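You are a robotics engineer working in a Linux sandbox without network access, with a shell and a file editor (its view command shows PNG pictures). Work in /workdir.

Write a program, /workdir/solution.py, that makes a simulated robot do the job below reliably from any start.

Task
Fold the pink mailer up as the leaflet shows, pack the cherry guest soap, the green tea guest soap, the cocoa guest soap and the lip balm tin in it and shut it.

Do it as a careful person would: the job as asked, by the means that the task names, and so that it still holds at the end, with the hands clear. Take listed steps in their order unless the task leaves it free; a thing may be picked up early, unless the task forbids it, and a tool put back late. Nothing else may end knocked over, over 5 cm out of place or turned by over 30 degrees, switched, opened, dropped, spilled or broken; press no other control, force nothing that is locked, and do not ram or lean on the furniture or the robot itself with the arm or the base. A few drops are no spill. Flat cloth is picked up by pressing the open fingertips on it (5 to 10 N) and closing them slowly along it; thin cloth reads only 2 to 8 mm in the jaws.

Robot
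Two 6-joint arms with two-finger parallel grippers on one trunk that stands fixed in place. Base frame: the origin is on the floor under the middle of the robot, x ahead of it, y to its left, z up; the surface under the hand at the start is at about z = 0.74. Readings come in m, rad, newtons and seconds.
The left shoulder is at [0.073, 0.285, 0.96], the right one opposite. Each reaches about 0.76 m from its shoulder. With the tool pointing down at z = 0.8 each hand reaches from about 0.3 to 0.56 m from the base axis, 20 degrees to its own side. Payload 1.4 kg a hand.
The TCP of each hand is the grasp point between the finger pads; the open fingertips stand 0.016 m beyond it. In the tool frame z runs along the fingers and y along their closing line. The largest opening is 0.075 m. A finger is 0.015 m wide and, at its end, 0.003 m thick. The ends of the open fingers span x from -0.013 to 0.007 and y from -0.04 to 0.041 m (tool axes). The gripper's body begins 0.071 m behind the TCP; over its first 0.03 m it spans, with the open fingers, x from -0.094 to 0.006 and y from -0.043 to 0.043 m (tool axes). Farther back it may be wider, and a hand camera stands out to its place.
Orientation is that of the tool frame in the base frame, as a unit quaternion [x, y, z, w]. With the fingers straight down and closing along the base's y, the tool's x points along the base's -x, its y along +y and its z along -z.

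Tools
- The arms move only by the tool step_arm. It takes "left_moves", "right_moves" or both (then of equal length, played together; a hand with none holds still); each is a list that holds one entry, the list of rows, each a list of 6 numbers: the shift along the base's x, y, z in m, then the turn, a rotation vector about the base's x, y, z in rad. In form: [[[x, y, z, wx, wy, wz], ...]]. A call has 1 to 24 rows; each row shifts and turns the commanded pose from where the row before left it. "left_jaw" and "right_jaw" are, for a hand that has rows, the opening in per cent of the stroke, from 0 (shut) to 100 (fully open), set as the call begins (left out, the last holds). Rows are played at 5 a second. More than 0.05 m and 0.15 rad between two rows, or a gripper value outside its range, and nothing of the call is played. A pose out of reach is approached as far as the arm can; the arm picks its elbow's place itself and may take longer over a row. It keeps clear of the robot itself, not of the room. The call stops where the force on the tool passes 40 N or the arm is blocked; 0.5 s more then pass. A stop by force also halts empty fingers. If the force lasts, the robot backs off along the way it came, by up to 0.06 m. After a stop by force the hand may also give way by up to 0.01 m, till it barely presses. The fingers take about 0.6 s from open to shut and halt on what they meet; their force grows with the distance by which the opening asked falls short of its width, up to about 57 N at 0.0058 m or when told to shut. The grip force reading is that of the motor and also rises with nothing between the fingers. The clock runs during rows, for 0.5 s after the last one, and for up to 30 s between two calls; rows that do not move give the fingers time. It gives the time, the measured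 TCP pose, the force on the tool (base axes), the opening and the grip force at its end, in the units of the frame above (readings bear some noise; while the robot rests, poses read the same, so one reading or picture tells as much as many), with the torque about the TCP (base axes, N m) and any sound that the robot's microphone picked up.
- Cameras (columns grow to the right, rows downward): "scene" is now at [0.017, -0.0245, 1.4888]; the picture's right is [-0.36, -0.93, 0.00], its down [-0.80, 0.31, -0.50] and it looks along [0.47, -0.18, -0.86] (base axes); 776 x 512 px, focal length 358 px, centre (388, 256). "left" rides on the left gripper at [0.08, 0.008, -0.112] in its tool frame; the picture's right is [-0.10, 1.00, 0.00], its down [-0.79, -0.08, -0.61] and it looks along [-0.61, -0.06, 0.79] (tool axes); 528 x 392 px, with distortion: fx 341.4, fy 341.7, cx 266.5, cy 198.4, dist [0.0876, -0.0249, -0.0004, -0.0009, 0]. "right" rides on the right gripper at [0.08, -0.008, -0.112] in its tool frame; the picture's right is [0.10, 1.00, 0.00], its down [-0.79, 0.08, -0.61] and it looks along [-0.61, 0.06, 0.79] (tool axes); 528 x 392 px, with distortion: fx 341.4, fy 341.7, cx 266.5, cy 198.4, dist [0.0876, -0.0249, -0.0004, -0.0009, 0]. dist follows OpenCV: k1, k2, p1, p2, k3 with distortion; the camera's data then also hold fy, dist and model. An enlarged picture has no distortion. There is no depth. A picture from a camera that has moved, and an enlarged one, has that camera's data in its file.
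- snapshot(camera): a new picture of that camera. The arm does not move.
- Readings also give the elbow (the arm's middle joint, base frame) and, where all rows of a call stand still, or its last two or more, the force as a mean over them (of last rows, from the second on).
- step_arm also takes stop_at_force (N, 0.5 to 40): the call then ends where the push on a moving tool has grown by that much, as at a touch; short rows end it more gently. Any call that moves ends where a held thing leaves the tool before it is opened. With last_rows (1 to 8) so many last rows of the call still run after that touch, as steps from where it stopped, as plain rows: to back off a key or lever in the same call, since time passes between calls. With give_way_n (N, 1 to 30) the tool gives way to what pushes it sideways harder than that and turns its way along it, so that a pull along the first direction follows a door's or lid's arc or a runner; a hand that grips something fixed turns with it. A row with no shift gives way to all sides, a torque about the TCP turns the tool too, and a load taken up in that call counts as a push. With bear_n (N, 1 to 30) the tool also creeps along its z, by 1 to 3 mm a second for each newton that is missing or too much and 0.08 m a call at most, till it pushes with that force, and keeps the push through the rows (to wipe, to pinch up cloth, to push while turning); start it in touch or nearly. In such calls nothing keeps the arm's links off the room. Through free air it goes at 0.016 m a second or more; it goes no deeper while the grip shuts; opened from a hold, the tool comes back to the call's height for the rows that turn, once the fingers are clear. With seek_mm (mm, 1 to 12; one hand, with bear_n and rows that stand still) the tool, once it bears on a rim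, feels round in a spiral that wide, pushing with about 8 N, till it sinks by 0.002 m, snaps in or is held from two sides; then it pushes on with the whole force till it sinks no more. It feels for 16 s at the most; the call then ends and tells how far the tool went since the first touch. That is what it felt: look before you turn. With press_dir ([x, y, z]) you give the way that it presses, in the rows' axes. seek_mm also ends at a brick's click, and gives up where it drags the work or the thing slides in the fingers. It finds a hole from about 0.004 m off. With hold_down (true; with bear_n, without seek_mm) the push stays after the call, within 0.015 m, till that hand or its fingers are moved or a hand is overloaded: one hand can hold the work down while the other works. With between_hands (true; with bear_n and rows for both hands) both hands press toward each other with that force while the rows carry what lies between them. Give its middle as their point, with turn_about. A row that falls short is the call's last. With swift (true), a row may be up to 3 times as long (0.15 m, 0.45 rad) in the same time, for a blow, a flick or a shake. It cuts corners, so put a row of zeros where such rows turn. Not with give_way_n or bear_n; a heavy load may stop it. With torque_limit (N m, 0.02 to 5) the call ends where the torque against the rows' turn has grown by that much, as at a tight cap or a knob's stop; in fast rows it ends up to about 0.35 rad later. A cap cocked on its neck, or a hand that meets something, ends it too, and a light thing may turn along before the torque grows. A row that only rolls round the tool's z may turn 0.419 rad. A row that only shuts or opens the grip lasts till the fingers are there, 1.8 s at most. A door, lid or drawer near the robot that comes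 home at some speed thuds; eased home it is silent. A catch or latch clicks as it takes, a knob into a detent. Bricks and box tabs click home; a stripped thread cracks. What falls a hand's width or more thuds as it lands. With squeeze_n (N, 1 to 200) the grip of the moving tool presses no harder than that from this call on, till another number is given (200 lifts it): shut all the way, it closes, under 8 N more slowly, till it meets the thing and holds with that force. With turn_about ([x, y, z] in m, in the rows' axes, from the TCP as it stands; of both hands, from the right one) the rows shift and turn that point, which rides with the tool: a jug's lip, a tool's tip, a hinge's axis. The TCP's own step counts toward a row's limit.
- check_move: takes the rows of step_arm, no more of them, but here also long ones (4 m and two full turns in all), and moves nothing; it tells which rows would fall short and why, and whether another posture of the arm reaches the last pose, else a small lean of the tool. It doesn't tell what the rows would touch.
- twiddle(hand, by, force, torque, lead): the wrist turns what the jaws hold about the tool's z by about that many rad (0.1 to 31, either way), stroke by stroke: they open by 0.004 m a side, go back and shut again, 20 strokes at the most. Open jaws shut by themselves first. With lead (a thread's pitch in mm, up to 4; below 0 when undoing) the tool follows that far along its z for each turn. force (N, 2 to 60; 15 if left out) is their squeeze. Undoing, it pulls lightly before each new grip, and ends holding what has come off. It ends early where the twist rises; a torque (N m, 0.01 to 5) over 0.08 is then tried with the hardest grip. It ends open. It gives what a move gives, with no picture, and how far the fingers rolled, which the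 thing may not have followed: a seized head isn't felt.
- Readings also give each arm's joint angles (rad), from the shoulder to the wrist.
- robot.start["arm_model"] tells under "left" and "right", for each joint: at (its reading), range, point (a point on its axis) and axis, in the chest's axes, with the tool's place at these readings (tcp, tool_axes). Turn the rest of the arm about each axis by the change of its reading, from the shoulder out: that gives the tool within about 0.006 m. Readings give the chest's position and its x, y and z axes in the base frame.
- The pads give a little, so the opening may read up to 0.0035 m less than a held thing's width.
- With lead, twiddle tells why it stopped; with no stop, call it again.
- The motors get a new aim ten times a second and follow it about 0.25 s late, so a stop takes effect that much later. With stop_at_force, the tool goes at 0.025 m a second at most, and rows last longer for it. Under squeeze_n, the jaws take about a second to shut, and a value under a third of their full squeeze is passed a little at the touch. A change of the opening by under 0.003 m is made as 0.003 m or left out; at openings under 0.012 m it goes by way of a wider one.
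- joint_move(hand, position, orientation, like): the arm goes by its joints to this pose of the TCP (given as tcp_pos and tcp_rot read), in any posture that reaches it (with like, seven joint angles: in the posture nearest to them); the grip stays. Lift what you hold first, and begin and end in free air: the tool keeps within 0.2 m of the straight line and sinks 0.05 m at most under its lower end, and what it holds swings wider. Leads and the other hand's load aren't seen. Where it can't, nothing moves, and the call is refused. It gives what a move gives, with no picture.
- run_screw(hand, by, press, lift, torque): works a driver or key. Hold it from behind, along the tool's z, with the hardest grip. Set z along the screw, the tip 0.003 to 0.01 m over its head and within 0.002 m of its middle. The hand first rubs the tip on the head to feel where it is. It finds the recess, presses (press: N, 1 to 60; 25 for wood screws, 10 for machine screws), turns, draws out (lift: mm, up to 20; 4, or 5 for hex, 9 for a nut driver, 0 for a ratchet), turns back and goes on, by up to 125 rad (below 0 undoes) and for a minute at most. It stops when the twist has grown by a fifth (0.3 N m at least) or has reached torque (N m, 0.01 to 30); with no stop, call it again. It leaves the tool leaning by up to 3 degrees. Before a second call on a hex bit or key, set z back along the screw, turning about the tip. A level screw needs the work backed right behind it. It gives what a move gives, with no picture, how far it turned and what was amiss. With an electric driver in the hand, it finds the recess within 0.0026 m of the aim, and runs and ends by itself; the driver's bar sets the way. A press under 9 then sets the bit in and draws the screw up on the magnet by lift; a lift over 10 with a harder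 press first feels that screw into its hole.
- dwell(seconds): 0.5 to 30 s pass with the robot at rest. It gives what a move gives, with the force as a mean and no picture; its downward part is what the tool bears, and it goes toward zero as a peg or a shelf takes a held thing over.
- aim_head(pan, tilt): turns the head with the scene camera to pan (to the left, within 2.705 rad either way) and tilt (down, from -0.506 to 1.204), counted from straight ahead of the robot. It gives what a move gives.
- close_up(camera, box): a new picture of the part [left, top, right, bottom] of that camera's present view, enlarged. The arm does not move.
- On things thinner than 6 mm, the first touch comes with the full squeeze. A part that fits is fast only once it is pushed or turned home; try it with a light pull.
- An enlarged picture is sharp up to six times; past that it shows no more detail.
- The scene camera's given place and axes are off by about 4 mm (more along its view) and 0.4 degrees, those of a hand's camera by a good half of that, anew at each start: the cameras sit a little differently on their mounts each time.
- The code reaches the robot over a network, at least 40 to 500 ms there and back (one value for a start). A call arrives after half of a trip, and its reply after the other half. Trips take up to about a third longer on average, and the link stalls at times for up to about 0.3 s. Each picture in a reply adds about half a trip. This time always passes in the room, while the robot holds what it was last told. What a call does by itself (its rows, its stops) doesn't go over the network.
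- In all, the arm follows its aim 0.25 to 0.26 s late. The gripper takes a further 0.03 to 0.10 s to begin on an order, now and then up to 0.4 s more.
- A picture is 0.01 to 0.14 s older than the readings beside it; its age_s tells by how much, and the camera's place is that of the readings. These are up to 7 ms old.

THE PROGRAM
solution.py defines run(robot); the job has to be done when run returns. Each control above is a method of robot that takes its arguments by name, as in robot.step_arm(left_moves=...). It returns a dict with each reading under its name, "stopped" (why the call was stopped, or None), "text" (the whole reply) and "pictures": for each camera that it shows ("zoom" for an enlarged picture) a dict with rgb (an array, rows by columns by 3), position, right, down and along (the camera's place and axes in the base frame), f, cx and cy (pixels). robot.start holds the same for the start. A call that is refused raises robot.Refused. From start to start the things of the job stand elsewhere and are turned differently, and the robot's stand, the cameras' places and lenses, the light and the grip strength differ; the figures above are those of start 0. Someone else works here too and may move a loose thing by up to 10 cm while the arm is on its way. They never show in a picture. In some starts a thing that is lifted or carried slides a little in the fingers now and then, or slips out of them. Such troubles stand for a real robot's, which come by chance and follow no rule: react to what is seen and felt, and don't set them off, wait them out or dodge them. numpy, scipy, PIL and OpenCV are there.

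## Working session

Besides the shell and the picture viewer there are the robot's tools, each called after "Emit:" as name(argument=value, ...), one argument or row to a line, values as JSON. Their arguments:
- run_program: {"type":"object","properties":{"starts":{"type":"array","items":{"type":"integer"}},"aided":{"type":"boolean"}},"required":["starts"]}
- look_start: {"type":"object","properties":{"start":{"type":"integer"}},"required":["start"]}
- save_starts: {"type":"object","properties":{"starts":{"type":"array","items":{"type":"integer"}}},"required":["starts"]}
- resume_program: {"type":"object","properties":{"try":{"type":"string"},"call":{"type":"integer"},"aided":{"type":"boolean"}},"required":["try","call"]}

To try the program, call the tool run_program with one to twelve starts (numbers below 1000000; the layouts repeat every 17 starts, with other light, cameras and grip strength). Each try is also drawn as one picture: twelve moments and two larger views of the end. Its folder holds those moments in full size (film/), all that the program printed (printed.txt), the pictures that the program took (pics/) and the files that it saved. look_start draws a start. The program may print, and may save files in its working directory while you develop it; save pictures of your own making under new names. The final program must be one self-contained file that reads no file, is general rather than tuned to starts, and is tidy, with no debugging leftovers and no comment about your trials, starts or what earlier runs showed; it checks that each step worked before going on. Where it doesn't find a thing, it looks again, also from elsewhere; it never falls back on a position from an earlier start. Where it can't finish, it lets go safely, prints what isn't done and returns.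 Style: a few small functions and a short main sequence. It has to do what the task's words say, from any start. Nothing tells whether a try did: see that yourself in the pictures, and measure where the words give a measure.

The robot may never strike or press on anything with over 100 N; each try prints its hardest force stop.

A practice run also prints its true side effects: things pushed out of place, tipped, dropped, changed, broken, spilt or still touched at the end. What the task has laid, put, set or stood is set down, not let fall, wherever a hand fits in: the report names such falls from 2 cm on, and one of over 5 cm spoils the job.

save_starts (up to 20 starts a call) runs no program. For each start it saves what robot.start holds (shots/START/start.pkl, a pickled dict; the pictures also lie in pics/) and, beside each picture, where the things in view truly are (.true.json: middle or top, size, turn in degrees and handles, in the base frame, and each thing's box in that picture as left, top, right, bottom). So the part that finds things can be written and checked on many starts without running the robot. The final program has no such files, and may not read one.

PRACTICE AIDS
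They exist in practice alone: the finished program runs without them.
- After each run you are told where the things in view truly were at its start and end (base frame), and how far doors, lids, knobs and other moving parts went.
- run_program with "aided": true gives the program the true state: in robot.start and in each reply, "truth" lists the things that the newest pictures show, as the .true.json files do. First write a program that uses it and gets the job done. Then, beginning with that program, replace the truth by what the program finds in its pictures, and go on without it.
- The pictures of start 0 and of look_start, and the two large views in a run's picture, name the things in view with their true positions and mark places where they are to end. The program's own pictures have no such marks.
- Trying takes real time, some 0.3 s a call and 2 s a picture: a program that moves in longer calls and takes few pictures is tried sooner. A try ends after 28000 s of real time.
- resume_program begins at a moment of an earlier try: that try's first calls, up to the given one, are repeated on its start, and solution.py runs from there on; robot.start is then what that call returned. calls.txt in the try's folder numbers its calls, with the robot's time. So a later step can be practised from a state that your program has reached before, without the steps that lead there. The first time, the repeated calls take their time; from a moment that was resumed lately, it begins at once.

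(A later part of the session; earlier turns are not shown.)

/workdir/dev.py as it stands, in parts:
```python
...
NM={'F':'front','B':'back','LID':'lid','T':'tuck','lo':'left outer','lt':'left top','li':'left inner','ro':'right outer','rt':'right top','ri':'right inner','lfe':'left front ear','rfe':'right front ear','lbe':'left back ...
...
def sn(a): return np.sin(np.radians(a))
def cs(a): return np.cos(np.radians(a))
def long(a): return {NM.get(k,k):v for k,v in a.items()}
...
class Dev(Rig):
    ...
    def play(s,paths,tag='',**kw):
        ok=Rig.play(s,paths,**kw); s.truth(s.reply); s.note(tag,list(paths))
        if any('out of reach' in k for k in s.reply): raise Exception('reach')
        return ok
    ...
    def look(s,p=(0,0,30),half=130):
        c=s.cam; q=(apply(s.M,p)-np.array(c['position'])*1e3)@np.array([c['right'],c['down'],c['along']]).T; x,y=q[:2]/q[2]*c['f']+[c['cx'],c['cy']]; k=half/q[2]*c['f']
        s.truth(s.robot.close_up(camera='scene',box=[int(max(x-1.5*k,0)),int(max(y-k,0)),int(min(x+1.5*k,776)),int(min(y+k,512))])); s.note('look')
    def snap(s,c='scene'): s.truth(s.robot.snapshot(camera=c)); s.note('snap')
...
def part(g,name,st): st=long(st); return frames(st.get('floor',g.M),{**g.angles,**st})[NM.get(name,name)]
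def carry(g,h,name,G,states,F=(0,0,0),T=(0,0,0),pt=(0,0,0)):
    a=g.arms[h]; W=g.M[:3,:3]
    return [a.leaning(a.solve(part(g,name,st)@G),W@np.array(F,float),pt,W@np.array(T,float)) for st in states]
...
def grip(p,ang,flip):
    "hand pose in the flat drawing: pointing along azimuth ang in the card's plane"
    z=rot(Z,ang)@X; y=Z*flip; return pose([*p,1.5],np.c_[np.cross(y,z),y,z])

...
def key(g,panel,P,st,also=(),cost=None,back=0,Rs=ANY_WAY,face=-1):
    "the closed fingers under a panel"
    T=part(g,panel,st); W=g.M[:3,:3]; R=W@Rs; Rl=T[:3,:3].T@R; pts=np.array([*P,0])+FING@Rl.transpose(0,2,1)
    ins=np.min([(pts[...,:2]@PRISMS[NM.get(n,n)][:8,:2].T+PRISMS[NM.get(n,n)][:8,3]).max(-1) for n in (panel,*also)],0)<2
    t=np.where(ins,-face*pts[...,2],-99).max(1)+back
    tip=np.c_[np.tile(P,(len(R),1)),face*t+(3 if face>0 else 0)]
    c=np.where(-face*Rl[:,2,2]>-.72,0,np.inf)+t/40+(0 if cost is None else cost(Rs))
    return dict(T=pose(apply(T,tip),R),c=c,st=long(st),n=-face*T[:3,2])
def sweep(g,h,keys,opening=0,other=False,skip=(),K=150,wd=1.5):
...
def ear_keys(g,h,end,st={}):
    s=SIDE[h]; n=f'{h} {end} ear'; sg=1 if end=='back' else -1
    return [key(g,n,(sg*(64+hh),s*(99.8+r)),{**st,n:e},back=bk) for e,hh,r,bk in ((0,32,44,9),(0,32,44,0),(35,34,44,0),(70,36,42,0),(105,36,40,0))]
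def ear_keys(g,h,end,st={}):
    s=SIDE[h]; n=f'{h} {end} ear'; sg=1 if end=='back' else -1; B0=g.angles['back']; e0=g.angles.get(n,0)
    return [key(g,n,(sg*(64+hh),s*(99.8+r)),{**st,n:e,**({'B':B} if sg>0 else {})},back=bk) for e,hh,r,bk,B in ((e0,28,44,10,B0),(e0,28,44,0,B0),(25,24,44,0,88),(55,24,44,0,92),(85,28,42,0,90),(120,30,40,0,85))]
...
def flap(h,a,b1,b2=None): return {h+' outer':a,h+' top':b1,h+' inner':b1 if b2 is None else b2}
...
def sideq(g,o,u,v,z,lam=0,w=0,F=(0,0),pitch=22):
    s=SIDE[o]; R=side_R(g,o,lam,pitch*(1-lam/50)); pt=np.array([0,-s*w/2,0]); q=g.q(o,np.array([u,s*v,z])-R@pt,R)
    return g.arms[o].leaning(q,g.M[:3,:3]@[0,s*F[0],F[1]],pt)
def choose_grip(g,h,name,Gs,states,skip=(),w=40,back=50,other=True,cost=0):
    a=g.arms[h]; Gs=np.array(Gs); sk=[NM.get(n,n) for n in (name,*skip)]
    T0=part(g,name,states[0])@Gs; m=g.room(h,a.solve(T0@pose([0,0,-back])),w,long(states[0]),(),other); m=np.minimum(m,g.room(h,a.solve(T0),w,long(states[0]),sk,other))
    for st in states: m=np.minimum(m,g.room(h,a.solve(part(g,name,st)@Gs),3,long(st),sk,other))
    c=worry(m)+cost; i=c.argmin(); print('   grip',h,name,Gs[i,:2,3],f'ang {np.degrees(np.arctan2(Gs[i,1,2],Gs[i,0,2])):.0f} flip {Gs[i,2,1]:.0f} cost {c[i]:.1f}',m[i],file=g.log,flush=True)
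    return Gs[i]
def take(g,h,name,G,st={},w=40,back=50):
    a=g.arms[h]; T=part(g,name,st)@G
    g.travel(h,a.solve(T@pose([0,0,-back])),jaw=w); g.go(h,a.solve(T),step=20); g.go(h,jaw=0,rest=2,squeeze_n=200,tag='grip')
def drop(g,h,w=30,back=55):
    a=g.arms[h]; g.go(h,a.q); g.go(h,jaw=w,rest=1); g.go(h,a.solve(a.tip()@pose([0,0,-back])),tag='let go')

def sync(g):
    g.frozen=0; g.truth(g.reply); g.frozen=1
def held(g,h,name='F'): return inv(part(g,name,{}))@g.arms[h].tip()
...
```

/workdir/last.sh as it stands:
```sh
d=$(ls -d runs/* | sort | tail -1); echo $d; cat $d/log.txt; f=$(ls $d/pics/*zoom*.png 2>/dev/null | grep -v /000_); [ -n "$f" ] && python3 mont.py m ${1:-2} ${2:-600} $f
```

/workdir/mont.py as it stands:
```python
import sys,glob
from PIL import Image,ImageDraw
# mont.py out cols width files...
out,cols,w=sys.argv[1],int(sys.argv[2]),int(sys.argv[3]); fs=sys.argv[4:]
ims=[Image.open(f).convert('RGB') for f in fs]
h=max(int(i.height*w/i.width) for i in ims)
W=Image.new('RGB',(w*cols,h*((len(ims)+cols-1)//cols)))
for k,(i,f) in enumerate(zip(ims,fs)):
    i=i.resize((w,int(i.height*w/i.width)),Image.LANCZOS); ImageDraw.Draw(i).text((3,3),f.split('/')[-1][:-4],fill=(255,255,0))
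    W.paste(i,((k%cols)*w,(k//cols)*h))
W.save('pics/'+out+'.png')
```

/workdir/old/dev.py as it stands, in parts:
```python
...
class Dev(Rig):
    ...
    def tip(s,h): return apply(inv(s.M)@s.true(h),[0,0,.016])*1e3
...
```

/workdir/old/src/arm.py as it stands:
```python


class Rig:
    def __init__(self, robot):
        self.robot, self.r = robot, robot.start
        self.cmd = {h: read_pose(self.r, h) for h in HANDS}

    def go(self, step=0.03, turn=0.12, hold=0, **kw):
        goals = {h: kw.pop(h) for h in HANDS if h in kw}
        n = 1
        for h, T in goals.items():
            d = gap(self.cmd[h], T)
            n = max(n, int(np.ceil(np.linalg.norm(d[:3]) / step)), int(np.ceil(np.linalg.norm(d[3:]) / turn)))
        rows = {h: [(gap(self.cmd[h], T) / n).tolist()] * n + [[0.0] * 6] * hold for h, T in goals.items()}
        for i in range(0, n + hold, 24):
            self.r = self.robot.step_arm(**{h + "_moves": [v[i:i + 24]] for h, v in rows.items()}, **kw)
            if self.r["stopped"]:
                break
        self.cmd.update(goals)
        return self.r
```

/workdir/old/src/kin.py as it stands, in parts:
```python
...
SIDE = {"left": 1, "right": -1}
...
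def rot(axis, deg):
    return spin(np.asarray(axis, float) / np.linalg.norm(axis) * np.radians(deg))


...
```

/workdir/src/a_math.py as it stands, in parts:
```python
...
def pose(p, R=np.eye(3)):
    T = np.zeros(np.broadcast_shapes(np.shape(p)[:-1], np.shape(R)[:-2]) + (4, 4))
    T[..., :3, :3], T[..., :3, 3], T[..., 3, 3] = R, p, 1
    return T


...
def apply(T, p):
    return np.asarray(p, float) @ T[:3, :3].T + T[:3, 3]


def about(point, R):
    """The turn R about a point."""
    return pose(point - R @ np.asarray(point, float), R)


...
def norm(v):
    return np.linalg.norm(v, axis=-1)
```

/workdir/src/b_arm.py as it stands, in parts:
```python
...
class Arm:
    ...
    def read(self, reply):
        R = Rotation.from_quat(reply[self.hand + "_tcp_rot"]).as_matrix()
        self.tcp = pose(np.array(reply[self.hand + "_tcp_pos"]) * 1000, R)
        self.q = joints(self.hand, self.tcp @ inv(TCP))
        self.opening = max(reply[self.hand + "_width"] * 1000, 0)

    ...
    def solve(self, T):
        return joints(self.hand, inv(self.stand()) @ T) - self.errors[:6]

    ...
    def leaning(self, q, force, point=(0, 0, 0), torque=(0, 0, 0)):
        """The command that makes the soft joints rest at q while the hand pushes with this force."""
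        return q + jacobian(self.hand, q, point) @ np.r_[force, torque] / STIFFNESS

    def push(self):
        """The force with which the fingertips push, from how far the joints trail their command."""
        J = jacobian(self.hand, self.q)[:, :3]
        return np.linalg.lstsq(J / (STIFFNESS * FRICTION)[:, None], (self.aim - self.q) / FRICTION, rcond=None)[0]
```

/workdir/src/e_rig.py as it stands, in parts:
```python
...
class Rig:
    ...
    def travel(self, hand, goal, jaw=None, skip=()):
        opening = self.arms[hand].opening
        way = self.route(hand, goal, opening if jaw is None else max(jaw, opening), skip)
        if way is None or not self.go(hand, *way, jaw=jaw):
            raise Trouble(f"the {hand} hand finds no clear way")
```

```bash
cd /workdir; sh last.sh
```

```text
runs/072_start14
85  r[ -87.6 -102.9   73.5] P[ 1.7  1.9 -4.1] w40.0/0  M([0.405, -0.094, 0.741], -108.0, 0)
86  r[-79.1 -76.1  33.1] P[ 0.5  0.3 -0.9] w40.0/0 
87 grip r[-75.9 -74.2  35.1] P[-0.5 -0.4  1.2] w2.4/59 rfe=66.8 ro=41.5
88  l[-75.5  40.9  31.9] P[-0.1 -0.2 -0.7] w2.4/60  M([0.405, -0.094, 0.742], -108.0, 0)
89  l[-75.8  40.6  32. ] P[ 0.  -0.3 -0.8] w30.4/0 
90 let go l[-90.2  58.5  76.7] P[-1.1  0.6  1.7] w30.4/0 
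91  l[-204.7  375.   175.1] P[0.2 0.3 1.8] w30.4/0 rfe=66.3 F=70.8
[[  0.6   0.    0.8 -99.8]
 [ -0.8  -0.    0.6 -73.7]
 [  0.   -1.   -0.    1.6]
 [  0.    0.    0.    1. ]]
92 press r[-62.2 -73.6  35.4] P[-1.7 -4.   0.6] w2.4/59 rfe=60.7 F=85.6 ro=12.8 B=48.4 M([0.41, -0.092, 0.742], -108.0, 0)
   sweep left cost 1.5 0.6s 
       lean 60 to -60 x-150 [ 36.3  76.5  36.9  21.7 212.7] 
       lean 60 to -60 x-150 [ 36.5  85.9  37.6  15.8 211.4] 
       lean 60 to -60 x-150 [ 36.8 107.6  35.4  19.7 210.4] 
       lean 60 to -60 x-150 [ 38.3 123.   37.1  25.7 198.3] 
       lean 60 to -60 x-150 [ 40.2 123.6  41.6  27.6 180.1] 
       lean 60 to -60 x-150 [ 42.5 113.3  43.4  17.8 158.6]
93  l[-97.  172.5  47.3] P[-0.4 -0.2  0.5] 
94  l[-90.  144.2  30.5] P[ 1.4 -1.4 -0.4] 
95 front l[-29.4  83.6  38. ] P[ 0.5 -2.2 -0.8] lfe=129.4 M([0.41, -0.094, 0.742], -108.0, 0)
96 off l[-35.8  99.8  88.8] P[-2.1  3.   1.5] lfe=65.8
   sweep left cost 8.5 0.3s 
       lean 60 to -60 x-158 [ 38.  259.6   7.4   8.4 258.3] 
       lean 60 to -60 x-158 [ 38.  257.9  14.1   5.9 255.6] 
       lean 60 to -60 x-158 [ 37.8 212.9  36.   11.1 240. ] 
       lean 60 to -60 x-158 [ 38.7 186.   34.5  17.9 219.8] 
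       lean 60 to -60 x-158 [ 40.6 170.6  39.7  16.2 195.7] 
       lean 60 to -60 x-158 [ 42.9 169.5  44.7  11.7 175. ]
97  l[104.3 171.8  25. ] P[-0.5 -0.   0.1]  M([0.41, -0.094, 0.741], -108.0, 0)
98  l[110.7 144.    4.1] P[ 0.6 -0.4 -0.4]  M([0.41, -0.094, 0.742], -108.0, 0)
99 back l[25.6 79.9 30.3] P[ 1.6 -1.3 -0.2] lbe=17.2 B=58.9 M([0.41, -0.094, 0.741], -108.0, 0)
100 off l[19.8 97.5 83.5] P[-1.1  1.4  0.9] ro=12.4
101 look  
102 roll r[-83.3 -83.7  50.3] P[-1.5 -1.   2.2] w2.4/59 rfe=51.5 lo=0.2 lfe=65.3 F=55.7 li=1.2 ro=24.5 M([0.406, -0.098, 0.76], -108.0, 9)
   sweep left cost 3.7 0.3s 
       lean 50 to -80 x-176 [ 35.4 200.4  58.5  44.2 325.5] 
       lean 60 to -80 x-175 [ 28.6 189.7  54.7  10.2 287. ] 
       lean 60 to -80 x-175 [ 28.6 189.8  23.7  10.8 290.1] 
       lean 60 to -80 x-175 [ 28.4 183.1  73.7  11.8 266.1] 
       lean 50 to -80 x-176 [ 38.6 177.3 103.5  11.2 236.2] 
       lean 50 to -80 x-176 [ 39.3 170.3 116.1  18.8 201.8]
103  l[-44.  250.9  45.5] P[-0.3  0.9  1. ] li=-0.5 lt=-0.8 lo=-1.9 M([0.406, -0.097, 0.76], -108.0, 9)
104  l[-37.3 219.2  49.4] P[ 1.  -1.8 -0.3]  M([0.406, -0.098, 0.76], -108.0, 9)
105 down r[-82.8 -79.2  32.2] P[  3.6   4.  -16.2] w2.4/59 l[-42.3 214.1  23.7] P[ 1.  -0.8  0.1] lt=-0.3 F=61.6 lo=0.3 M([0.409, -0.098, 0.742], -109.0, 0)
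106 up r[-83.4 -77.8  32.1] P[  4.4   5.9 -18. ] w2.5/59 l[-40.9 190.1  64.7] P[ 0.7 -0.7  0.2] 
107 up r[-81.1 -77.6  32.6] P[  3.    5.5 -16.8] w2.5/59 l[-41.5 157.7  89.4] P[-0.1 -0.2 -0.7] F=63.9 M([0.409, -0.097, 0.741], -109.0, 0)
108 up r[-74.6 -74.4  34.2] P[-2.3 -0.8 -4.1] w2.5/59 l[-43.1 124.8  99.8] P[ 0.2 -0.7 -1.2] F=70.4 M([0.413, -0.095, 0.742], -109.0, 0)
109 off l[-48.4 196.2  94.2] P[-0.4  1.4  1.4] 
110  l[-12.8 211.7  51. ] P[-0.3  0.7 -0.3]  M([0.413, -0.095, 0.741], -109.0, 0)
111  l[-12.2 146.8  88.2] P[ 0.4 -0.2 -1. ] 
112  l[-16.2 112.1  98.3] P[0.2 0.2 0.2] r[-72.2 -75.   35.2] P[-2.  -1.9 -1.9] w2.5/59 rfe=50.5 F=78.2 ro=17.5 M([0.413, -0.094, 0.742], -109.0, 0)
113  l[-14.5  90.4 101.3] P[0.2 0.4 0.1] r[-64.7 -73.1  36.3] P[-0.9 -1.7 -0.1] w2.4/59 rfe=48.2 F=88.6 ro=4.9 M([0.414, -0.093, 0.741], -109.0, 0)
114  l[-16.8 145.3  98.1] P[0.1 0.8 0.8] w74.7/0 
115  l[-14.1 105.2 107.6] P[ 0.1 -0.5 -0.1] w74.7/0 r[-63.9 -71.6  36.5] P[-0.8 -0.4 -0.9] w2.4/59 F=89 ro=4.5 M([0.415, -0.092, 0.741], -109.0, 0)
116  l[-18.4  94.4  94.3] P[ 0.1  0.  -0.7] w74.7/0 r[-63.7 -71.9  36.3] P[-0.7 -1.1 -1.4] w2.4/59 
117  l[-21.3 100.9  79.9] P[ 0.3 -0.  -1.5] w74.7/0 r[-62.9 -72.7  35.9] P[-0.8 -2.7 -1.6] w2.4/59  M([0.415, -0.092, 0.742], -109.0, 0)
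118 look  
```

```bash
cd /workdir
cat >> dev.py <<'EOF'

def pkey(g,P,st,normal,Rs=ANY_WAY,cost=0):
    "closed fingertips at P (box frame), pushing along normal"
    R=g.M[:3,:3]@Rs; d=Rs[:,:,2]@normal
    return dict(T=pose(apply(g.M,P),R),c=np.where(d>-.1,0,np.inf)+cost,st=long(st),n=g.M[:3,:3]@normal)
def back_ear_keys(g,h):
    s=SIDE[h]; n=f'{h} back ear'; B0=g.angles['back']; ks=[key(g,n,(92,s*143.8),{n:g.angles.get(n,0),'B':B0},back=10)]
    for u,v,B in ((68,142,75),(48,135,75),(42,115,65),(42,82,58)):
        d=np.array([u-64,38.5]); nn=d@[-sn(B),cs(B)]; e=np.degrees(np.arctan2(nn,v-99.8)); st={n:e,'B':B}
        ks.append(pkey(g,(u,s*v,40),st,g.M[:3,:3].T@part(g,n,st)[:3,2]))
    return ks
def ears(g,o,G):
    h=OTHER[o]; arm=g.arms[o]
    g.go(h,*carry(g,h,'F',G,[{'F':72}],F=[0,0,-9]),tag='press')
    for end in ('front','back'):
        ks=ear_keys(g,o,end) if end=='front' else back_ear_keys(g,o); qs,c=sweep(g,o,ks,other=True)
        g.travel(o,arm.solve(arm.tip(qs[0])@pose([0,0,-35])),jaw=0); g.go(o,qs[0])
        g.go(o,*[arm.leaning(q,k['n']*2) for q,k in zip(qs[1:],ks[1:])],step=20,tag=end)
        g.go(o,arm.solve(pose([0,0,45])@arm.tip()@pose([0,0,-25])),tag='off')
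def lift_flap(g,o,G):
    h=OTHER[o]; arm=g.arms[o]; s=SIDE[o]; c=o[0]
    up={'floor':g.M@about([0,-s*103,0],rot(X,s*13)),'F':62}
    g.go(h,*carry(g,h,'F',G,[{'F':62}],F=[0,0,-2]),*carry(g,h,'F',G,[up],F=[0,0,-3],T=[s*100,0,0]),tag='roll')
    n=c+'i'; al=(c+'o',c+'t'); cost=lambda R:abs(R[:,0,1])*1.5
    ks=[key(g,n,(-42,s*v),{'F':F,**flap(o,a,3)},al,cost) for a,v,F in ((17,210,62),(35,212,62),(55,208,65),(75,205,72))]
    qs,_=sweep(g,o,ks,other=True,skip=(c+'fe',c+'be'))
    g.angles['floor']=up['floor']; g.travel(o,arm.solve(arm.tip(qs[0])@pose([0,0,-45])),jaw=0); del g.angles['floor']; g.go(o,qs[0])
    g.go(h,*carry(g,h,'F',G,[{'F':62}],F=[0,0,-9]),step=15,tag='down')
    for q,k in zip(qs[1:],ks[1:]):
        g.play({h:carry(g,h,'F',G,[{'F':k['st']['front']}],F=-k['n']@g.M[:3,:3]*[1,1,0]*1.5+[0,0,-9]),o:[arm.leaning(q,k['n']*1.5)]},step=15,tag='up')
EOF
cat > solution.py <<'EOF'
exec(open('/workdir/dev.py').read())
def run(robot):
    g=Dev(robot,14,('072_start14',91)); o='left'; h='right'; arm=g.arms[o]; s=SIDE[o]; sync(g)
    G=held(g,h)
    ears(g,o,G); g.look((0,0,70),190); sync(g); G=held(g,h)
    lift_flap(g,o,G); sync(g); G=held(g,h)
    P=lambda *k,**kw:sideq(g,o,-15,*k,**kw)
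    H=lambda F,f=0,N=10:carry(g,h,'F',G,[{'F':F}],F=[0,s*f,-N])
    g.play({o:[P(125,100,15,F=(-2,0))],h:H(80,2)},step=15)
    g.play({o:[P(110,103,5,F=(-3,0))],h:H(91,3)},step=15)
    g.go(o,P(112,103,0,75),jaw=75)
    for v,z,F in ((90,103,(-4,0)),(72,95,(-3,-2)),(64,86,(-1,-3))):
        g.play({o:[P(v,z,0,75,F)],h:H(91,-F[0])},step=10)
    g.look((0,0,70),190)
EOF
```

```text
(no output)
```

Emit:
resume_program(
  try="runs/072_start14",
  call=91,
  aided=true,
)

```text
start 14: the program ran to its end; ended at 171 s after 24 calls; force stops 0; side effects: mailer front is still touched; mailer left inner is still touched; picture: runs/073_start14/film.png
truly, at the start (base frame, m): pink mailer middle [0.412, -0.109, 0.741], turned -109.0 degrees; cherry guest soap middle [0.509, 0.232, 0.757], turned 64.0 degrees; pink mailer inside top [0.416, -0.11, 0.743], turned -109.0 degrees; green tea guest soap middle [0.419, 0.276, 0.757], turned 64.0 degrees; cocoa guest soap middle [0.371, -0.4, 0.757], turned -90.0 degrees; lip balm tin middle [0.471, -0.4, 0.757], turned -90.0 degrees; pink mailer right outer wall middle [0.367, -0.236, 0.741], turned to 0.0 degrees (shut 90.0, open 0.0); pink mailer right wall top middle [0.356, -0.269, 0.741], turned to 0.0 degrees (shut 90.0, open 0.0); pink mailer right inner wall middle [0.344, -0.302, 0.741], turned to 0.0 degrees (shut 90.0, open 0.0); pink mailer right back ear middle [0.458, -0.261, 0.741], turned to 0.0 degrees (shut 90.0, open 0.0); pink mailer right front ear middle [0.28, -0.199, 0.741], turned to -0.0 degrees (shut 90.0, open 0.0); sample board middle [0.421, -0.4, 0.744], turned -90.0 degrees; pink mailer back wall middle [0.502, -0.14, 0.741], turned to -0.0 degrees (shut 90.0,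 open 0.0); pink mailer front wall middle [0.322, -0.077, 0.741], turned to 0.0 degrees (shut 90.0, open 0.0); pink mailer right lid wing middle [0.554, -0.281, 0.741], turned to 0.0 degrees (shut 90.0, open 0.0); pink mailer left front ear middle [0.365, 0.044, 0.741], turned to -0.0 degrees (shut 90.0, open 0.0)
truly, at the end (base frame, m): pink mailer middle [0.41, -0.102, 0.741], turned -110.0 degrees; cherry guest soap middle [0.509, 0.233, 0.757], turned 66.0 degrees; pink mailer inside top [0.413, -0.103, 0.743], turned -110.0 degrees; green tea guest soap middle [0.419, 0.276, 0.757], turned 64.0 degrees; cocoa guest soap middle [0.371, -0.4, 0.757], turned -90.0 degrees; lip balm tin middle [0.471, -0.4, 0.757], turned -90.0 degrees; pink mailer right front ear middle [0.33, -0.198, 0.771], turned to 51.5 degrees (shut 90.0, open 0.0); pink mailer left wall top middle [0.444, -0.007, 0.807], turned to 40.3 degrees (shut 90.0, open 0.0); pink mailer left inner wall middle [0.434, -0.034, 0.826], turned to 18.1 degrees (shut 90.0, open 0.0); pink mailer left front ear middle [0.411, 0.004, 0.771], turned to 90.0 degrees (shut 90.0, open 0.0); pink mailer left outer wall middle [0.445, -0.005, 0.773], turned to 90.4 degrees (shut 90.0, open 0.0); pink mailer front wall middle [0.35, -0.08, 0.773], turned to 90.7 degrees (shut 90.0, open 0.0); pink mailer right outer wall middle [0.363, -0.229, 0.743], turned to 2.7 degrees (shut 90.0, open 0.0); pink mailer left back ear middle [0.496, -0.032, 0.782], turned to 99.1 degrees (shut 90.0, open 0.0); pink mailer right wall top middle [0.351, -0.261, 0.745], turned to 1.2 degrees (shut 90.0, open 0.0); pink mailer right back ear middle [0.427, -0.233, 0.779], turned to 53.0 degrees (shut 90.0, open 0.0)
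truly, parts that move: pink mailer right outer wall turns from 90 (shut) to 0 (open) degrees: 0 at the start, 0 to 42.1 on the way, 2.7 at the end; pink mailer right wall top turns from 90 (shut) to 0 (open) degrees: 0 at the start, 0 to 1.2 on the way, 1.2 at the end; pink mailer right inner wall turns from 90 (shut) to 0 (open) degrees: 0 at the start, 0 to 1.3 on the way, 1.2 at the end; pink mailer right back ear turns from 90 (shut) to 0 (open) degrees: 0 at the start, 0 to 53 on the way, 53 at the end; pink mailer right front ear turns from 90 (shut) to 0 (open) degrees: -0 at the start, -0 to 67.2 on the way, 51.5 at the end; pink mailer back wall turns from 90 (shut) to 0 (open) degrees: -0 at the start, -0 to 59.9 on the way, 59.9 at the end; pink mailer front wall turns from 90 (shut) to 0 (open) degrees: 0 at the start, 0 to 90.7 on the way, 90.7 at the end; pink mailer right lid wing turns from 90 (shut) to 0 (open) degrees: 0 at the start, 0 to 1.4 on the way, 1.4 at the end
```

```bash
cd /workdir; sh last.sh
```

```text
runs/073_start14
92 press r[-75.5 -76.2  34. ] P[-1.9 -1.3 -4.8] w2.4/59 rfe=65.8 ro=40.6 M([0.405, -0.094, 0.741], -108.0, 0)
   sweep left cost 1.7 0.6s 
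       lean 60 to -60 x-150 [ 36.3  69.3  29.7  18.8 213.8] 
       lean 60 to -60 x-150 [ 36.4  78.2  33.   14.1 213.2] 
       lean 60 to -60 x-150 [ 36.7 101.   37.3  17.2 214. ] 
       lean 60 to -60 x-150 [ 38.3 115.5  44.3  23.  203.5] 
       lean 60 to -60 x-150 [ 40.2 114.9  50.6  27.1 186.1] 
       lean 60 to -60 x-150 [ 42.6 104.   51.4  20.7 164.1]
93  l[-104.   171.4   39.7] P[-1.4  1.1  1.1] 
94  l[-97.7 143.6  23.2] P[ 0.9 -1.  -0.7] 
95 front l[-40.2  83.9  44.1] P[ 0.8 -2.4 -0.4] lfe=122.5 M([0.406, -0.095, 0.742], -108.0, 0)
96 off l[-46.8 101.   95.5] P[-1.5  2.2  0.9] lfe=61.6 M([0.406, -0.095, 0.741], -108.0, 0)
   sweep left cost 8.2 0.1s 
       lean 60 to -60 x-158 [ 38.  259.4   6.8   8.4 267.1] 
       lean 80 to -80 x-172 [  9.2 260.4  15.   10.  261.6] 
       lean 70 to -80 x-168 [ 19.  242.2  24.7  15.  245.3] 
       lean 60 to -80 x-167 [ 29.5 228.9  43.4  17.3 224.6] 
       lean 60 to -80 x-167 [ 30.7 218.4  43.4  10.6 196.8]
97  l[ 99.2 172.2  20.3] P[-1.3  0.  -0.6] 
98  l[109.3 143.    3.2] P[ 0.6 -0.2 -0.5] 
99 back l[40.4 80.8 33.2] P[ 0.5 -1.3 -0.6] lbe=120.3 rfe=60.1 ro=33.8 B=59.9 M([0.406, -0.095, 0.742], -108.0, 0)
100 off l[ 34.3 101.2  78.9] P[-0.7  1.1  0.9] lbe=61.5 M([0.406, -0.095, 0.741], -108.0, 0)
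101 look  lbe=59.9
102 roll r[-78.6 -84.1  37.7] P[-3.2 -2.   1.5] w2.5/59 lbe=47.4 rfe=50.5 F=61.1 ro=33.1 M([0.407, -0.101, 0.755], -108.0, 7)
   sweep left cost 2.3 0.2s 
       lean 70 to -80 x-173 [ 18.9 184.   22.    9.4 294.1] 
       lean 60 to -80 x-175 [ 28.4 179.1  73.7  11.8 277.7] 
       lean 50 to -80 x-176 [ 38.6 173.4 103.5  11.2 245.8] 
       lean 50 to -80 x-176 [ 39.3 166.4 116.1  18.8 212.2]
103  l[-46.8 249.2  48.1] P[-0.2  0.5  0.9] rfe=49 li=0.5 ro=31.4 lt=0.4 lo=-0.8 M([0.408, -0.103, 0.756], -109.0, 8)
104  l[-42.4 210.8  24.4] P[ 1.2 -1.8 -0.6] 
105 down r[-80.6 -79.4  30.9] P[  2.6   3.3 -16.9] w2.5/59 li=5.2 lt=5.8 ro=32 lo=10.8 M([0.409, -0.102, 0.742], -110.0, 0)
106 up r[-80.4 -78.2  31.4] P[  2.6   4.3 -16.7] w2.5/59 l[-41.6 192.7  61.4] P[-0.2 -1.5 -0.3] li=8.4 lt=9.5 F=60.6 lo=27.1 M([0.409, -0.102, 0.741], -110.0, 0)
107 up r[-78.2 -78.2  32.4] P[  1.7   4.3 -15.5] w2.5/59 l[-40.7 164.1  86.1] P[ 0.3 -2.3 -1.3] rfe=50.8 F=63.4 lfe=65.2 lo=47.4 lbe=61.7 M([0.41, -0.102, 0.741], -110.0, 0)
108 up r[-73.9 -78.   33.9] P[-1.2  1.3 -8.4] w2.5/59 l[-41.8 130.4  98.9] P[ 0.5 -2.5 -1.5] rfe=55.3 li=7 lt=8.1 lfe=80.8 F=70.6 ro=29.3 lo=68.2 lbe=76.2
109  l[-22.8 119.7  88.8] P[ 0.3 -0.3  1.9] r[-71.  -75.7  35.2] P[-1.1  0.3 -6.1] w2.5/59 li=5.1 rfe=53.9 lt=5.9 lfe=86.6 lo=78.1 F=79.3 ro=18.2 lbe=82.4
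110  l[-16.6 100.5  98.8] P[ 0.6 -1.1 -0.2] r[-64.3 -74.2  36.3] P[-0.2  1.4 -6.4] w2.5/59 rfe=51.5 lo=89.6 lfe=89.6 F=90.5 ro=3 lbe=89.8
111  l[-15.6 147.6  99.7] P[-0.   0.2  0.4] w74.8/0 li=5.9 lt=6.5 lo=87.3 lbe=87.9
112  l[-17.1 121.9 103.7] P[-0.3 -2.8  1.2] w74.8/0 r[-64.4 -74.   36.2] P[-0.2  2.3 -6.5] w2.5/59 li=12.8 lt=15.5 lo=90.4 lfe=90 lbe=92.6
113  l[-17.4 110.9  96.6] P[-0.5 -2.5 -0.5] w74.7/0 r[-64.1 -74.5  36.1] P[-0.3  1.6 -6.8] w2.5/59 li=15.6 lt=30.4 lbe=95.6
114  l[-18.  106.   89.8] P[ 0.6 -1.1 -3.7] w74.8/0 r[-63.1 -75.6  35.9] P[-0.4  0.2 -7.5] w2.5/59 lt=40.3 li=18.1 lbe=99
115 look  
```

```bash
cd /workdir; cat > solution.py <<'EOF'
exec(open('/workdir/dev.py').read())
def run(robot):
    g=Dev(robot,14,('073_start14',115)); o='left'; h='right'; arm=g.arms[o]; s=SIDE[o]; sync(g); a=g.arms[h]
    P=lambda *k,**kw:sideq(g,o,-15,*k,**kw)
    g.go(o,P(62,82,0,75,(-1,-3)),step=10)
    drop(g,h); sync(g)
    n='rbe'; B0=g.angles['back']; e0=g.angles[NM[n]]
    Gs=[grip((64+hh,-s*(99.8+r)),180+s*an,f) for hh,r in ((22,30),(28,36),(18,38)) for an in range(-70,71,7) for f in (1,-1)]
    sts=[{'B':B0,n:e0},{'B':B0,n:85},{'B':78,n:88},{'B':92,n:90}]
    G=choose_grip(g,h,n,Gs,sts,skip=('ro','rt','ri','B','rfe'),w=30,back=45)
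    take(g,h,n,G,w=30,back=45); g.look((0,0,70),170)
    for st in sts[1:]: g.go(h,*carry(g,h,n,G,[st],F=[0,0,-4],T=[0,-100,0]),tag='erect')
    g.look((0,0,70),170)
    if g.angles['back']<80: return
    for v,z,F in ((58,72,(-1,-3)),(57,58,(0,-3)),(60,45,(1,-2))):
        g.go(o,P(v,z,0,75,F),step=10)
        if norm(arm.push())>14: return g.look((0,80,70),130)
    g.look((0,80,70),130)
    g.go(o,P(62,33,0,75)); g.go(o,P(80,33,0,40),jaw=40); g.go(o,P(94,33,0,10),jaw=0,squeeze_n=20,rest=5)
    g.look((0,80,70),130)
EOF
```

```text
(no output)
```

Emit:
resume_program(
  try="runs/073_start14",
  call=115,
  aided=true,
)

```text
start 14: the program ran to its end; ended at 186 s after 12 calls; force stops 0; side effects: mailer right back ear is still touched; mailer left inner is still touched; picture: runs/074_start14/film.png
truly, at the start (base frame, m): pink mailer middle [0.412, -0.109, 0.741], turned -109.0 degrees; cherry guest soap middle [0.509, 0.232, 0.757], turned 64.0 degrees; pink mailer inside top [0.416, -0.11, 0.743], turned -109.0 degrees; green tea guest soap middle [0.419, 0.276, 0.757], turned 64.0 degrees; cocoa guest soap middle [0.371, -0.4, 0.757], turned -90.0 degrees; lip balm tin middle [0.471, -0.4, 0.757], turned -90.0 degrees; pink mailer right outer wall middle [0.367, -0.236, 0.741], turned to 0.0 degrees (shut 90.0, open 0.0); pink mailer right wall top middle [0.356, -0.269, 0.741], turned to 0.0 degrees (shut 90.0, open 0.0); pink mailer right inner wall middle [0.344, -0.302, 0.741], turned to 0.0 degrees (shut 90.0, open 0.0); pink mailer right back ear middle [0.458, -0.261, 0.741], turned to 0.0 degrees (shut 90.0, open 0.0); pink mailer right front ear middle [0.28, -0.199, 0.741], turned to -0.0 degrees (shut 90.0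, open 0.0); sample board middle [0.421, -0.4, 0.744], turned -90.0 degrees; pink mailer back wall middle [0.502, -0.14, 0.741], turned to -0.0 degrees (shut 90.0, open 0.0); pink mailer front wall middle [0.322, -0.077, 0.741], turned to 0.0 degrees (shut 90.0, open 0.0); pink mailer right lid wing middle [0.554, -0.281, 0.741], turned to 0.0 degrees (shut 90.0, open 0.0); pink mailer left front ear middle [0.365, 0.044, 0.741], turned to -0.0 degrees (shut 90.0, open 0.0)
truly, at the end (base frame, m): pink mailer middle [0.412, -0.106, 0.741], turned -108.0 degrees; pink mailer inside top [0.416, -0.107, 0.743], turned -108.0 degrees; green tea guest soap middle [0.419, 0.276, 0.757], turned 64.0 degrees; cocoa guest soap middle [0.371, -0.4, 0.757], turned -90.0 degrees; lip balm tin middle [0.471, -0.4, 0.757], turned -90.0 degrees; pink mailer right back ear middle [0.415, -0.212, 0.772], turned to 91.5 degrees (shut 90.0, open 0.0); pink mailer right outer wall middle [0.371, -0.234, 0.75], turned to 15.0 degrees (shut 90.0, open 0.0); pink mailer right front ear middle [0.323, -0.201, 0.778], turned to 51.4 degrees (shut 90.0, open 0.0); pink mailer left front ear middle [0.395, 0.001, 0.78], turned to 96.7 degrees (shut 90.0, open 0.0); pink mailer right wall top middle [0.36, -0.266, 0.759], turned to 1.0 degrees (shut 90.0, open 0.0); pink mailer left outer wall middle [0.444, -0.008, 0.773], turned to 90.4 degrees (shut 90.0, open 0.0); pink mailer left lid wing middle [0.511, -0.017, 0.868], turned to 0.2 degrees (shut 90.0, open 0.0); pink mailer right inner wall middle [0.35, -0.297, 0.769], turned to 1.1 degrees (shut 90.0, open 0.0); pink mailer right lid wing middle [0.439, -0.236, 0.868], turned to 1.3 degrees (shut 90.0, open 0.0); pink mailer back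 wall middle [0.473, -0.126, 0.773], turned to 89.1 degrees (shut 90.0, open 0.0); pink mailer front wall middle [0.34, -0.083, 0.77], turned to 67.0 degrees (shut 90.0, open 0.0)
truly, parts that move: pink mailer right outer wall turns from 90 (shut) to 0 (open) degrees: 0 at the start, 0 to 41.3 on the way, 15 at the end; pink mailer right wall top turns from 90 (shut) to 0 (open) degrees: 0 at the start, 0 to 1.2 on the way, 1 at the end; pink mailer right inner wall turns from 90 (shut) to 0 (open) degrees: 0 at the start, 0 to 1.3 on the way, 1.1 at the end; pink mailer right back ear turns from 90 (shut) to 0 (open) degrees: 0 at the start, 0 to 91.5 on the way, 91.5 at the end; pink mailer right front ear turns from 90 (shut) to 0 (open) degrees: -0 at the start, -0 to 66.3 on the way, 51.4 at the end; pink mailer back wall turns from 90 (shut) to 0 (open) degrees: -0 at the start, -0 to 89.1 on the way, 89.1 at the end; pink mailer front wall turns from 90 (shut) to 0 (open) degrees: 0 at the start, 0 to 90.7 on the way, 67 at the end; pink mailer right lid wing turns from 90 (shut) to 0 (open) degrees: 0 at the start, 0 to 1.4 on the way, 1.3 at the end
```

```bash
cd /workdir; sh last.sh
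```

```text
runs/074_start14
116  l[-18.1 104.4  87.6] P[ 1.1 -1.1 -4.7] w74.8/0 li=22.2 lbe=99.5 M([0.41, -0.102, 0.741], -110.0, 0)
117  r[-64.2 -73.4  36.8] P[ 0.2 -0.8  0.7] w2.5/59 
118  r[-64.2 -73.7  36.5] P[ 0.2 -0.6  0.4] w30.4/0 lfe=90.8 F=81.4 ro=14.3 M([0.411, -0.103, 0.741], -109.0, 0)
119 let go r[ -65.7 -106.1   75.2] P[-0.2 -3.3  7.1] w30.4/0 lbe=99.9
   grip right rbe [  92.  -135.8] ang 124 flip 1 cost 1.2 [25.9 74.7  9.6 11.4 75.1]
120  r[  45.7 -139.2   82.8] P[-0.5 -0.8  0.5] w30.4/0 lfe=97.7 lbe=100.4
121  r[  47.3 -123.3   40.3] P[ 0.4  0.3 -0.6] w30.4/0 lo=90.9
122 grip r[  48.8 -123.5   40.2] P[ 0.2  0.2 -0.4] w2.1/59 rbe=54 lt=39.2 li=23.1 lfe=99.2 lo=91.6 lbe=101.6 M([0.411, -0.103, 0.742], -109.0, 0)
123 look  
124 erect r[  44.7 -103.4   43.2] P[-0.3 -0.3 -2.1] w2.1/59 rbe=85.4 lt=38.7 ro=14.8 M([0.412, -0.104, 0.741], -108.0, 0)
125 erect r[  33.2 -101.2   35.2] P[ 1.2  0.1 -4. ] w2.1/59 rbe=89.4 lbe=96.7 M([0.413, -0.105, 0.741], -108.0, 0)
126 erect r[  25.  -101.9   26.2] P[-2.3 -0.3  1.5] w1.9/60 rbe=91.5 lt=39.5 li=24.3 lfe=96.7 lo=90.4 lbe=89.9 M([0.412, -0.106, 0.741], -108.0, 0)
127 look  
```

View /workdir/pics/m.png

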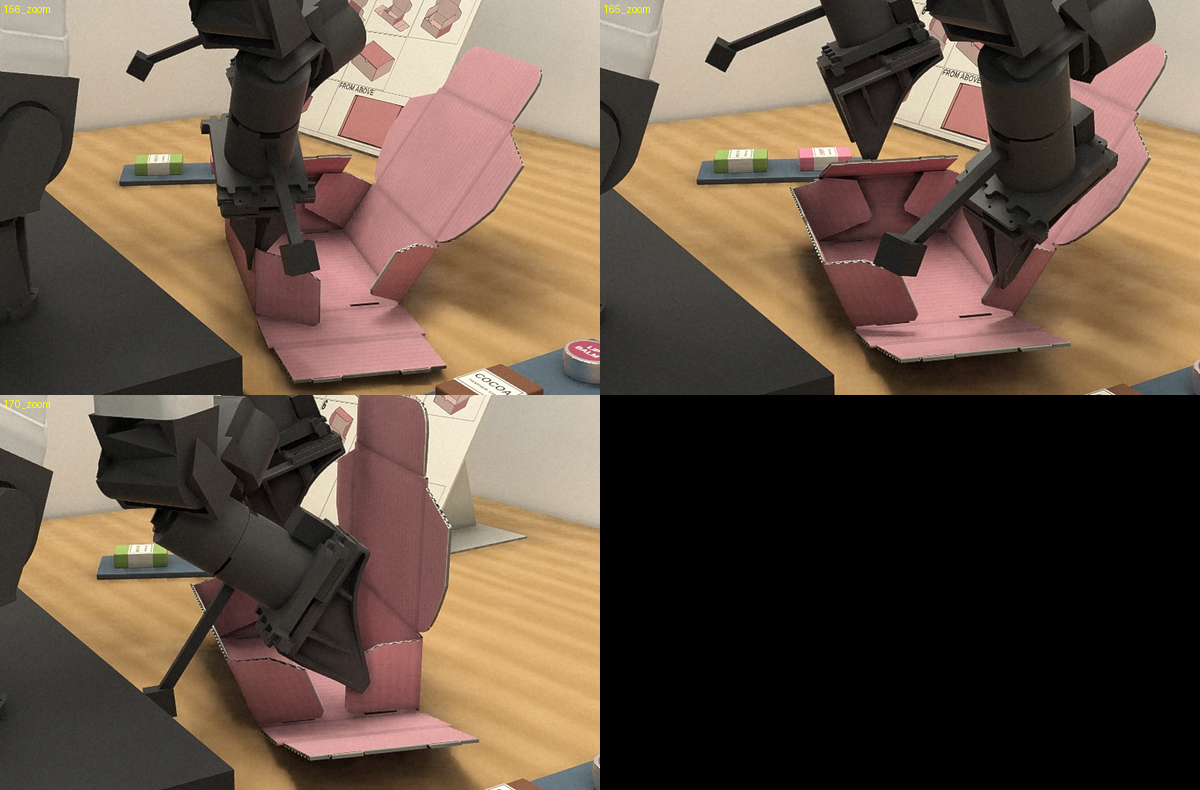

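```bash
cd /workdir; ls runs/074_start14 runs/074_start14/film | head -40
```

```text
runs/074_start14:
calls.txt
film
film.png
log.txt
pics
printed.txt
solution.py
states.pkl

runs/074_start14/film:
00_129s.png
01_139s.png
02_139s.png
03_147s.png
04_157s.png
05_157s.png
06_166s.png
07_166s.png
08_175s.png
09_185s.png
10_185s.png
11_186s.png
```

```bash
cd /workdir
cat > solution.py <<'EOF'
exec(open('/workdir/dev.py').read())
def run(robot):
    g=Dev(robot,14,('074_start14',127)); o='left'; h='right'; arm=g.arms[o]; s=SIDE[o]; sync(g); a=g.arms[h]
    P=lambda *k,**kw:sideq(g,o,-15,*k,**kw)
    g.angles.update(back=89)
    for v,z,F in ((58,72,(-1,-3)),(57,58,(0,-3)),(58,45,(1,-3)),(62,33,(2,-3))):
        g.go(o,P(v,z,0,75,F),step=6); g.snap()
        if norm(arm.push())>25: return g.look((0,80,70),130)
    g.look((0,80,70),130)
    g.go(o,P(80,33,0,40),jaw=40); g.go(o,P(94,33,0,10),jaw=0,squeeze_n=20,rest=5)
    g.look((0,80,70),130)
EOF
```

```text
(no output)
```

Emit:
resume_program(
  try="runs/074_start14",
  call=127,
  aided=true,
)

```text
start 14: the program ran to its end; ended at 195 s after 12 calls; force stops 0; side effects: mailer right back ear is still touched; mailer left side is still touched; mailer left roll is still touched; mailer left inner is still touched; picture: runs/075_start14/film.png
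truly, at the start (base frame, m): pink mailer middle [0.412, -0.109, 0.741], turned -109.0 degrees; cherry guest soap middle [0.509, 0.232, 0.757], turned 64.0 degrees; pink mailer inside top [0.416, -0.11, 0.743], turned -109.0 degrees; green tea guest soap middle [0.419, 0.276, 0.757], turned 64.0 degrees; cocoa guest soap middle [0.371, -0.4, 0.757], turned -90.0 degrees; lip balm tin middle [0.471, -0.4, 0.757], turned -90.0 degrees; pink mailer right outer wall middle [0.367, -0.236, 0.741], turned to 0.0 degrees (shut 90.0, open 0.0); pink mailer right wall top middle [0.356, -0.269, 0.741], turned to 0.0 degrees (shut 90.0, open 0.0); pink mailer right inner wall middle [0.344, -0.302, 0.741], turned to 0.0 degrees (shut 90.0, open 0.0); pink mailer right back ear middle [0.458, -0.261, 0.741], turned to 0.0 degrees (shut 90.0, open 0.0); pink mailer right front ear middle [0.28, -0.199, 0.741], turned to -0.0 degrees (shut 90.0, open 0.0); sample board middle [0.421, -0.4, 0.744], turned -90.0 degrees; pink mailer back wall middle [0.502, -0.14, 0.741], turned to -0.0 degrees (shut 90.0, open 0.0); pink mailer front wall middle [0.322, -0.077, 0.741], turned to 0.0 degrees (shut 90.0, open 0.0); pink mailer right lid wing middle [0.554, -0.281, 0.741], turned to 0.0 degrees (shut 90.0, open 0.0); pink mailer left front ear middle [0.365, 0.044, 0.741], turned to -0.0 degrees (shut 90.0, open 0.0)
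truly, at the end (base frame, m): pink mailer middle [0.413, -0.106, 0.741], turned -109.0 degrees; pink mailer inside top [0.417, -0.107, 0.743], turned -109.0 degrees; green tea guest soap middle [0.419, 0.276, 0.757], turned 64.0 degrees; cocoa guest soap middle [0.371, -0.4, 0.757], turned -90.0 degrees; lip balm tin middle [0.471, -0.4, 0.757], turned -90.0 degrees; pink mailer left wall top middle [0.447, -0.009, 0.808], turned to 9.7 degrees (shut 90.0, open 0.0); pink mailer right back ear middle [0.415, -0.212, 0.772], turned to 90.6 degrees (shut 90.0, open 0.0); pink mailer left inner wall middle [0.437, -0.038, 0.803], turned to 95.2 degrees (shut 90.0, open 0.0); pink mailer right outer wall middle [0.37, -0.233, 0.75], turned to 15.1 degrees (shut 90.0, open 0.0); pink mailer left front ear middle [0.4, 0.004, 0.78], turned to 91.1 degrees (shut 90.0, open 0.0); pink mailer left outer wall middle [0.447, -0.008, 0.773], turned to 90.4 degrees (shut 90.0, open 0.0); pink mailer right front ear middle [0.324, -0.2, 0.778], turned to 51.4 degrees (shut 90.0, open 0.0); pink mailer right wall top middle [0.359, -0.264, 0.759], turned to 1.0 degrees (shut 90.0, open 0.0); pink mailer left back ear middle [0.48, -0.023, 0.772], turned to 90.0 degrees (shut 90.0, open 0.0); pink mailer right inner wall middle [0.348, -0.295, 0.769], turned to 1.1 degrees (shut 90.0, open 0.0); pink mailer left lid wing middle [0.513, -0.018, 0.868], turned to 0.2 degrees (shut 90.0, open 0.0)
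truly, parts that move: pink mailer right outer wall turns from 90 (shut) to 0 (open) degrees: 0 at the start, 0 to 15.1 on the way, 15.1 at the end; pink mailer right wall top turns from 90 (shut) to 0 (open) degrees: 0 at the start, 0 to 1.2 on the way, 1 at the end; pink mailer right inner wall turns from 90 (shut) to 0 (open) degrees: 0 at the start, 0 to 1.2 on the way, 1.1 at the end; pink mailer right back ear turns from 90 (shut) to 0 (open) degrees: 0 at the start, 0 to 91.5 on the way, 90.6 at the end; pink mailer right front ear turns from 90 (shut) to 0 (open) degrees: -0 at the start, -0 to 51.5 on the way, 51.4 at the end; pink mailer back wall turns from 90 (shut) to 0 (open) degrees: -0 at the start, -0 to -0 on the way, -0 at the end; pink mailer front wall turns from 90 (shut) to 0 (open) degrees: 0 at the start, 0 to 90.7 on the way, 81.4 at the end; pink mailer right lid wing turns from 90 (shut) to 0 (open) degrees: 0 at the start, 0 to 1.3 on the way, 1.3 at the end
```

```bash
cd /workdir; sh last.sh
```

```text
runs/075_start14
128  l[-16.5 100.1  76.1] P[ 0.5 -1.  -3.6] w74.8/0 lt=32.8 li=49.7 lfe=95.3 M([0.412, -0.106, 0.741], -108.0, 0)
129 snap  li=50.7
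130  l[-16.4 100.9  69.9] P[ 2.5 -0.7 -8.1] w74.8/0 lt=27.5 li=64.9 lfe=94.2
131 snap  
132  l[-16.3 102.5  65.5] P[  4.   -0.2 -11.6] w74.7/0 lt=19.8 li=79.2 lfe=92.7
133 snap  
134  l[-15.4 105.8  62.6] P[  5.3   0.5 -14.8] w74.8/0 lt=15.5 li=86.6 lfe=91.9
135 snap  
136 look  
137  l[-11.   88.8  63. ] P[  4.7  -0.1 -10.9] w39.8/1 rbe=90.7 lt=17.2 li=84.8 lfe=91 lo=89.8 M([0.413, -0.106, 0.741], -109.0, 0)
138  l[-10.4  90.4  62.3] P[ 4.1 -0.1 -9.8] w32.5/16 lt=10 li=94.7 lo=90.4
139 look  
```

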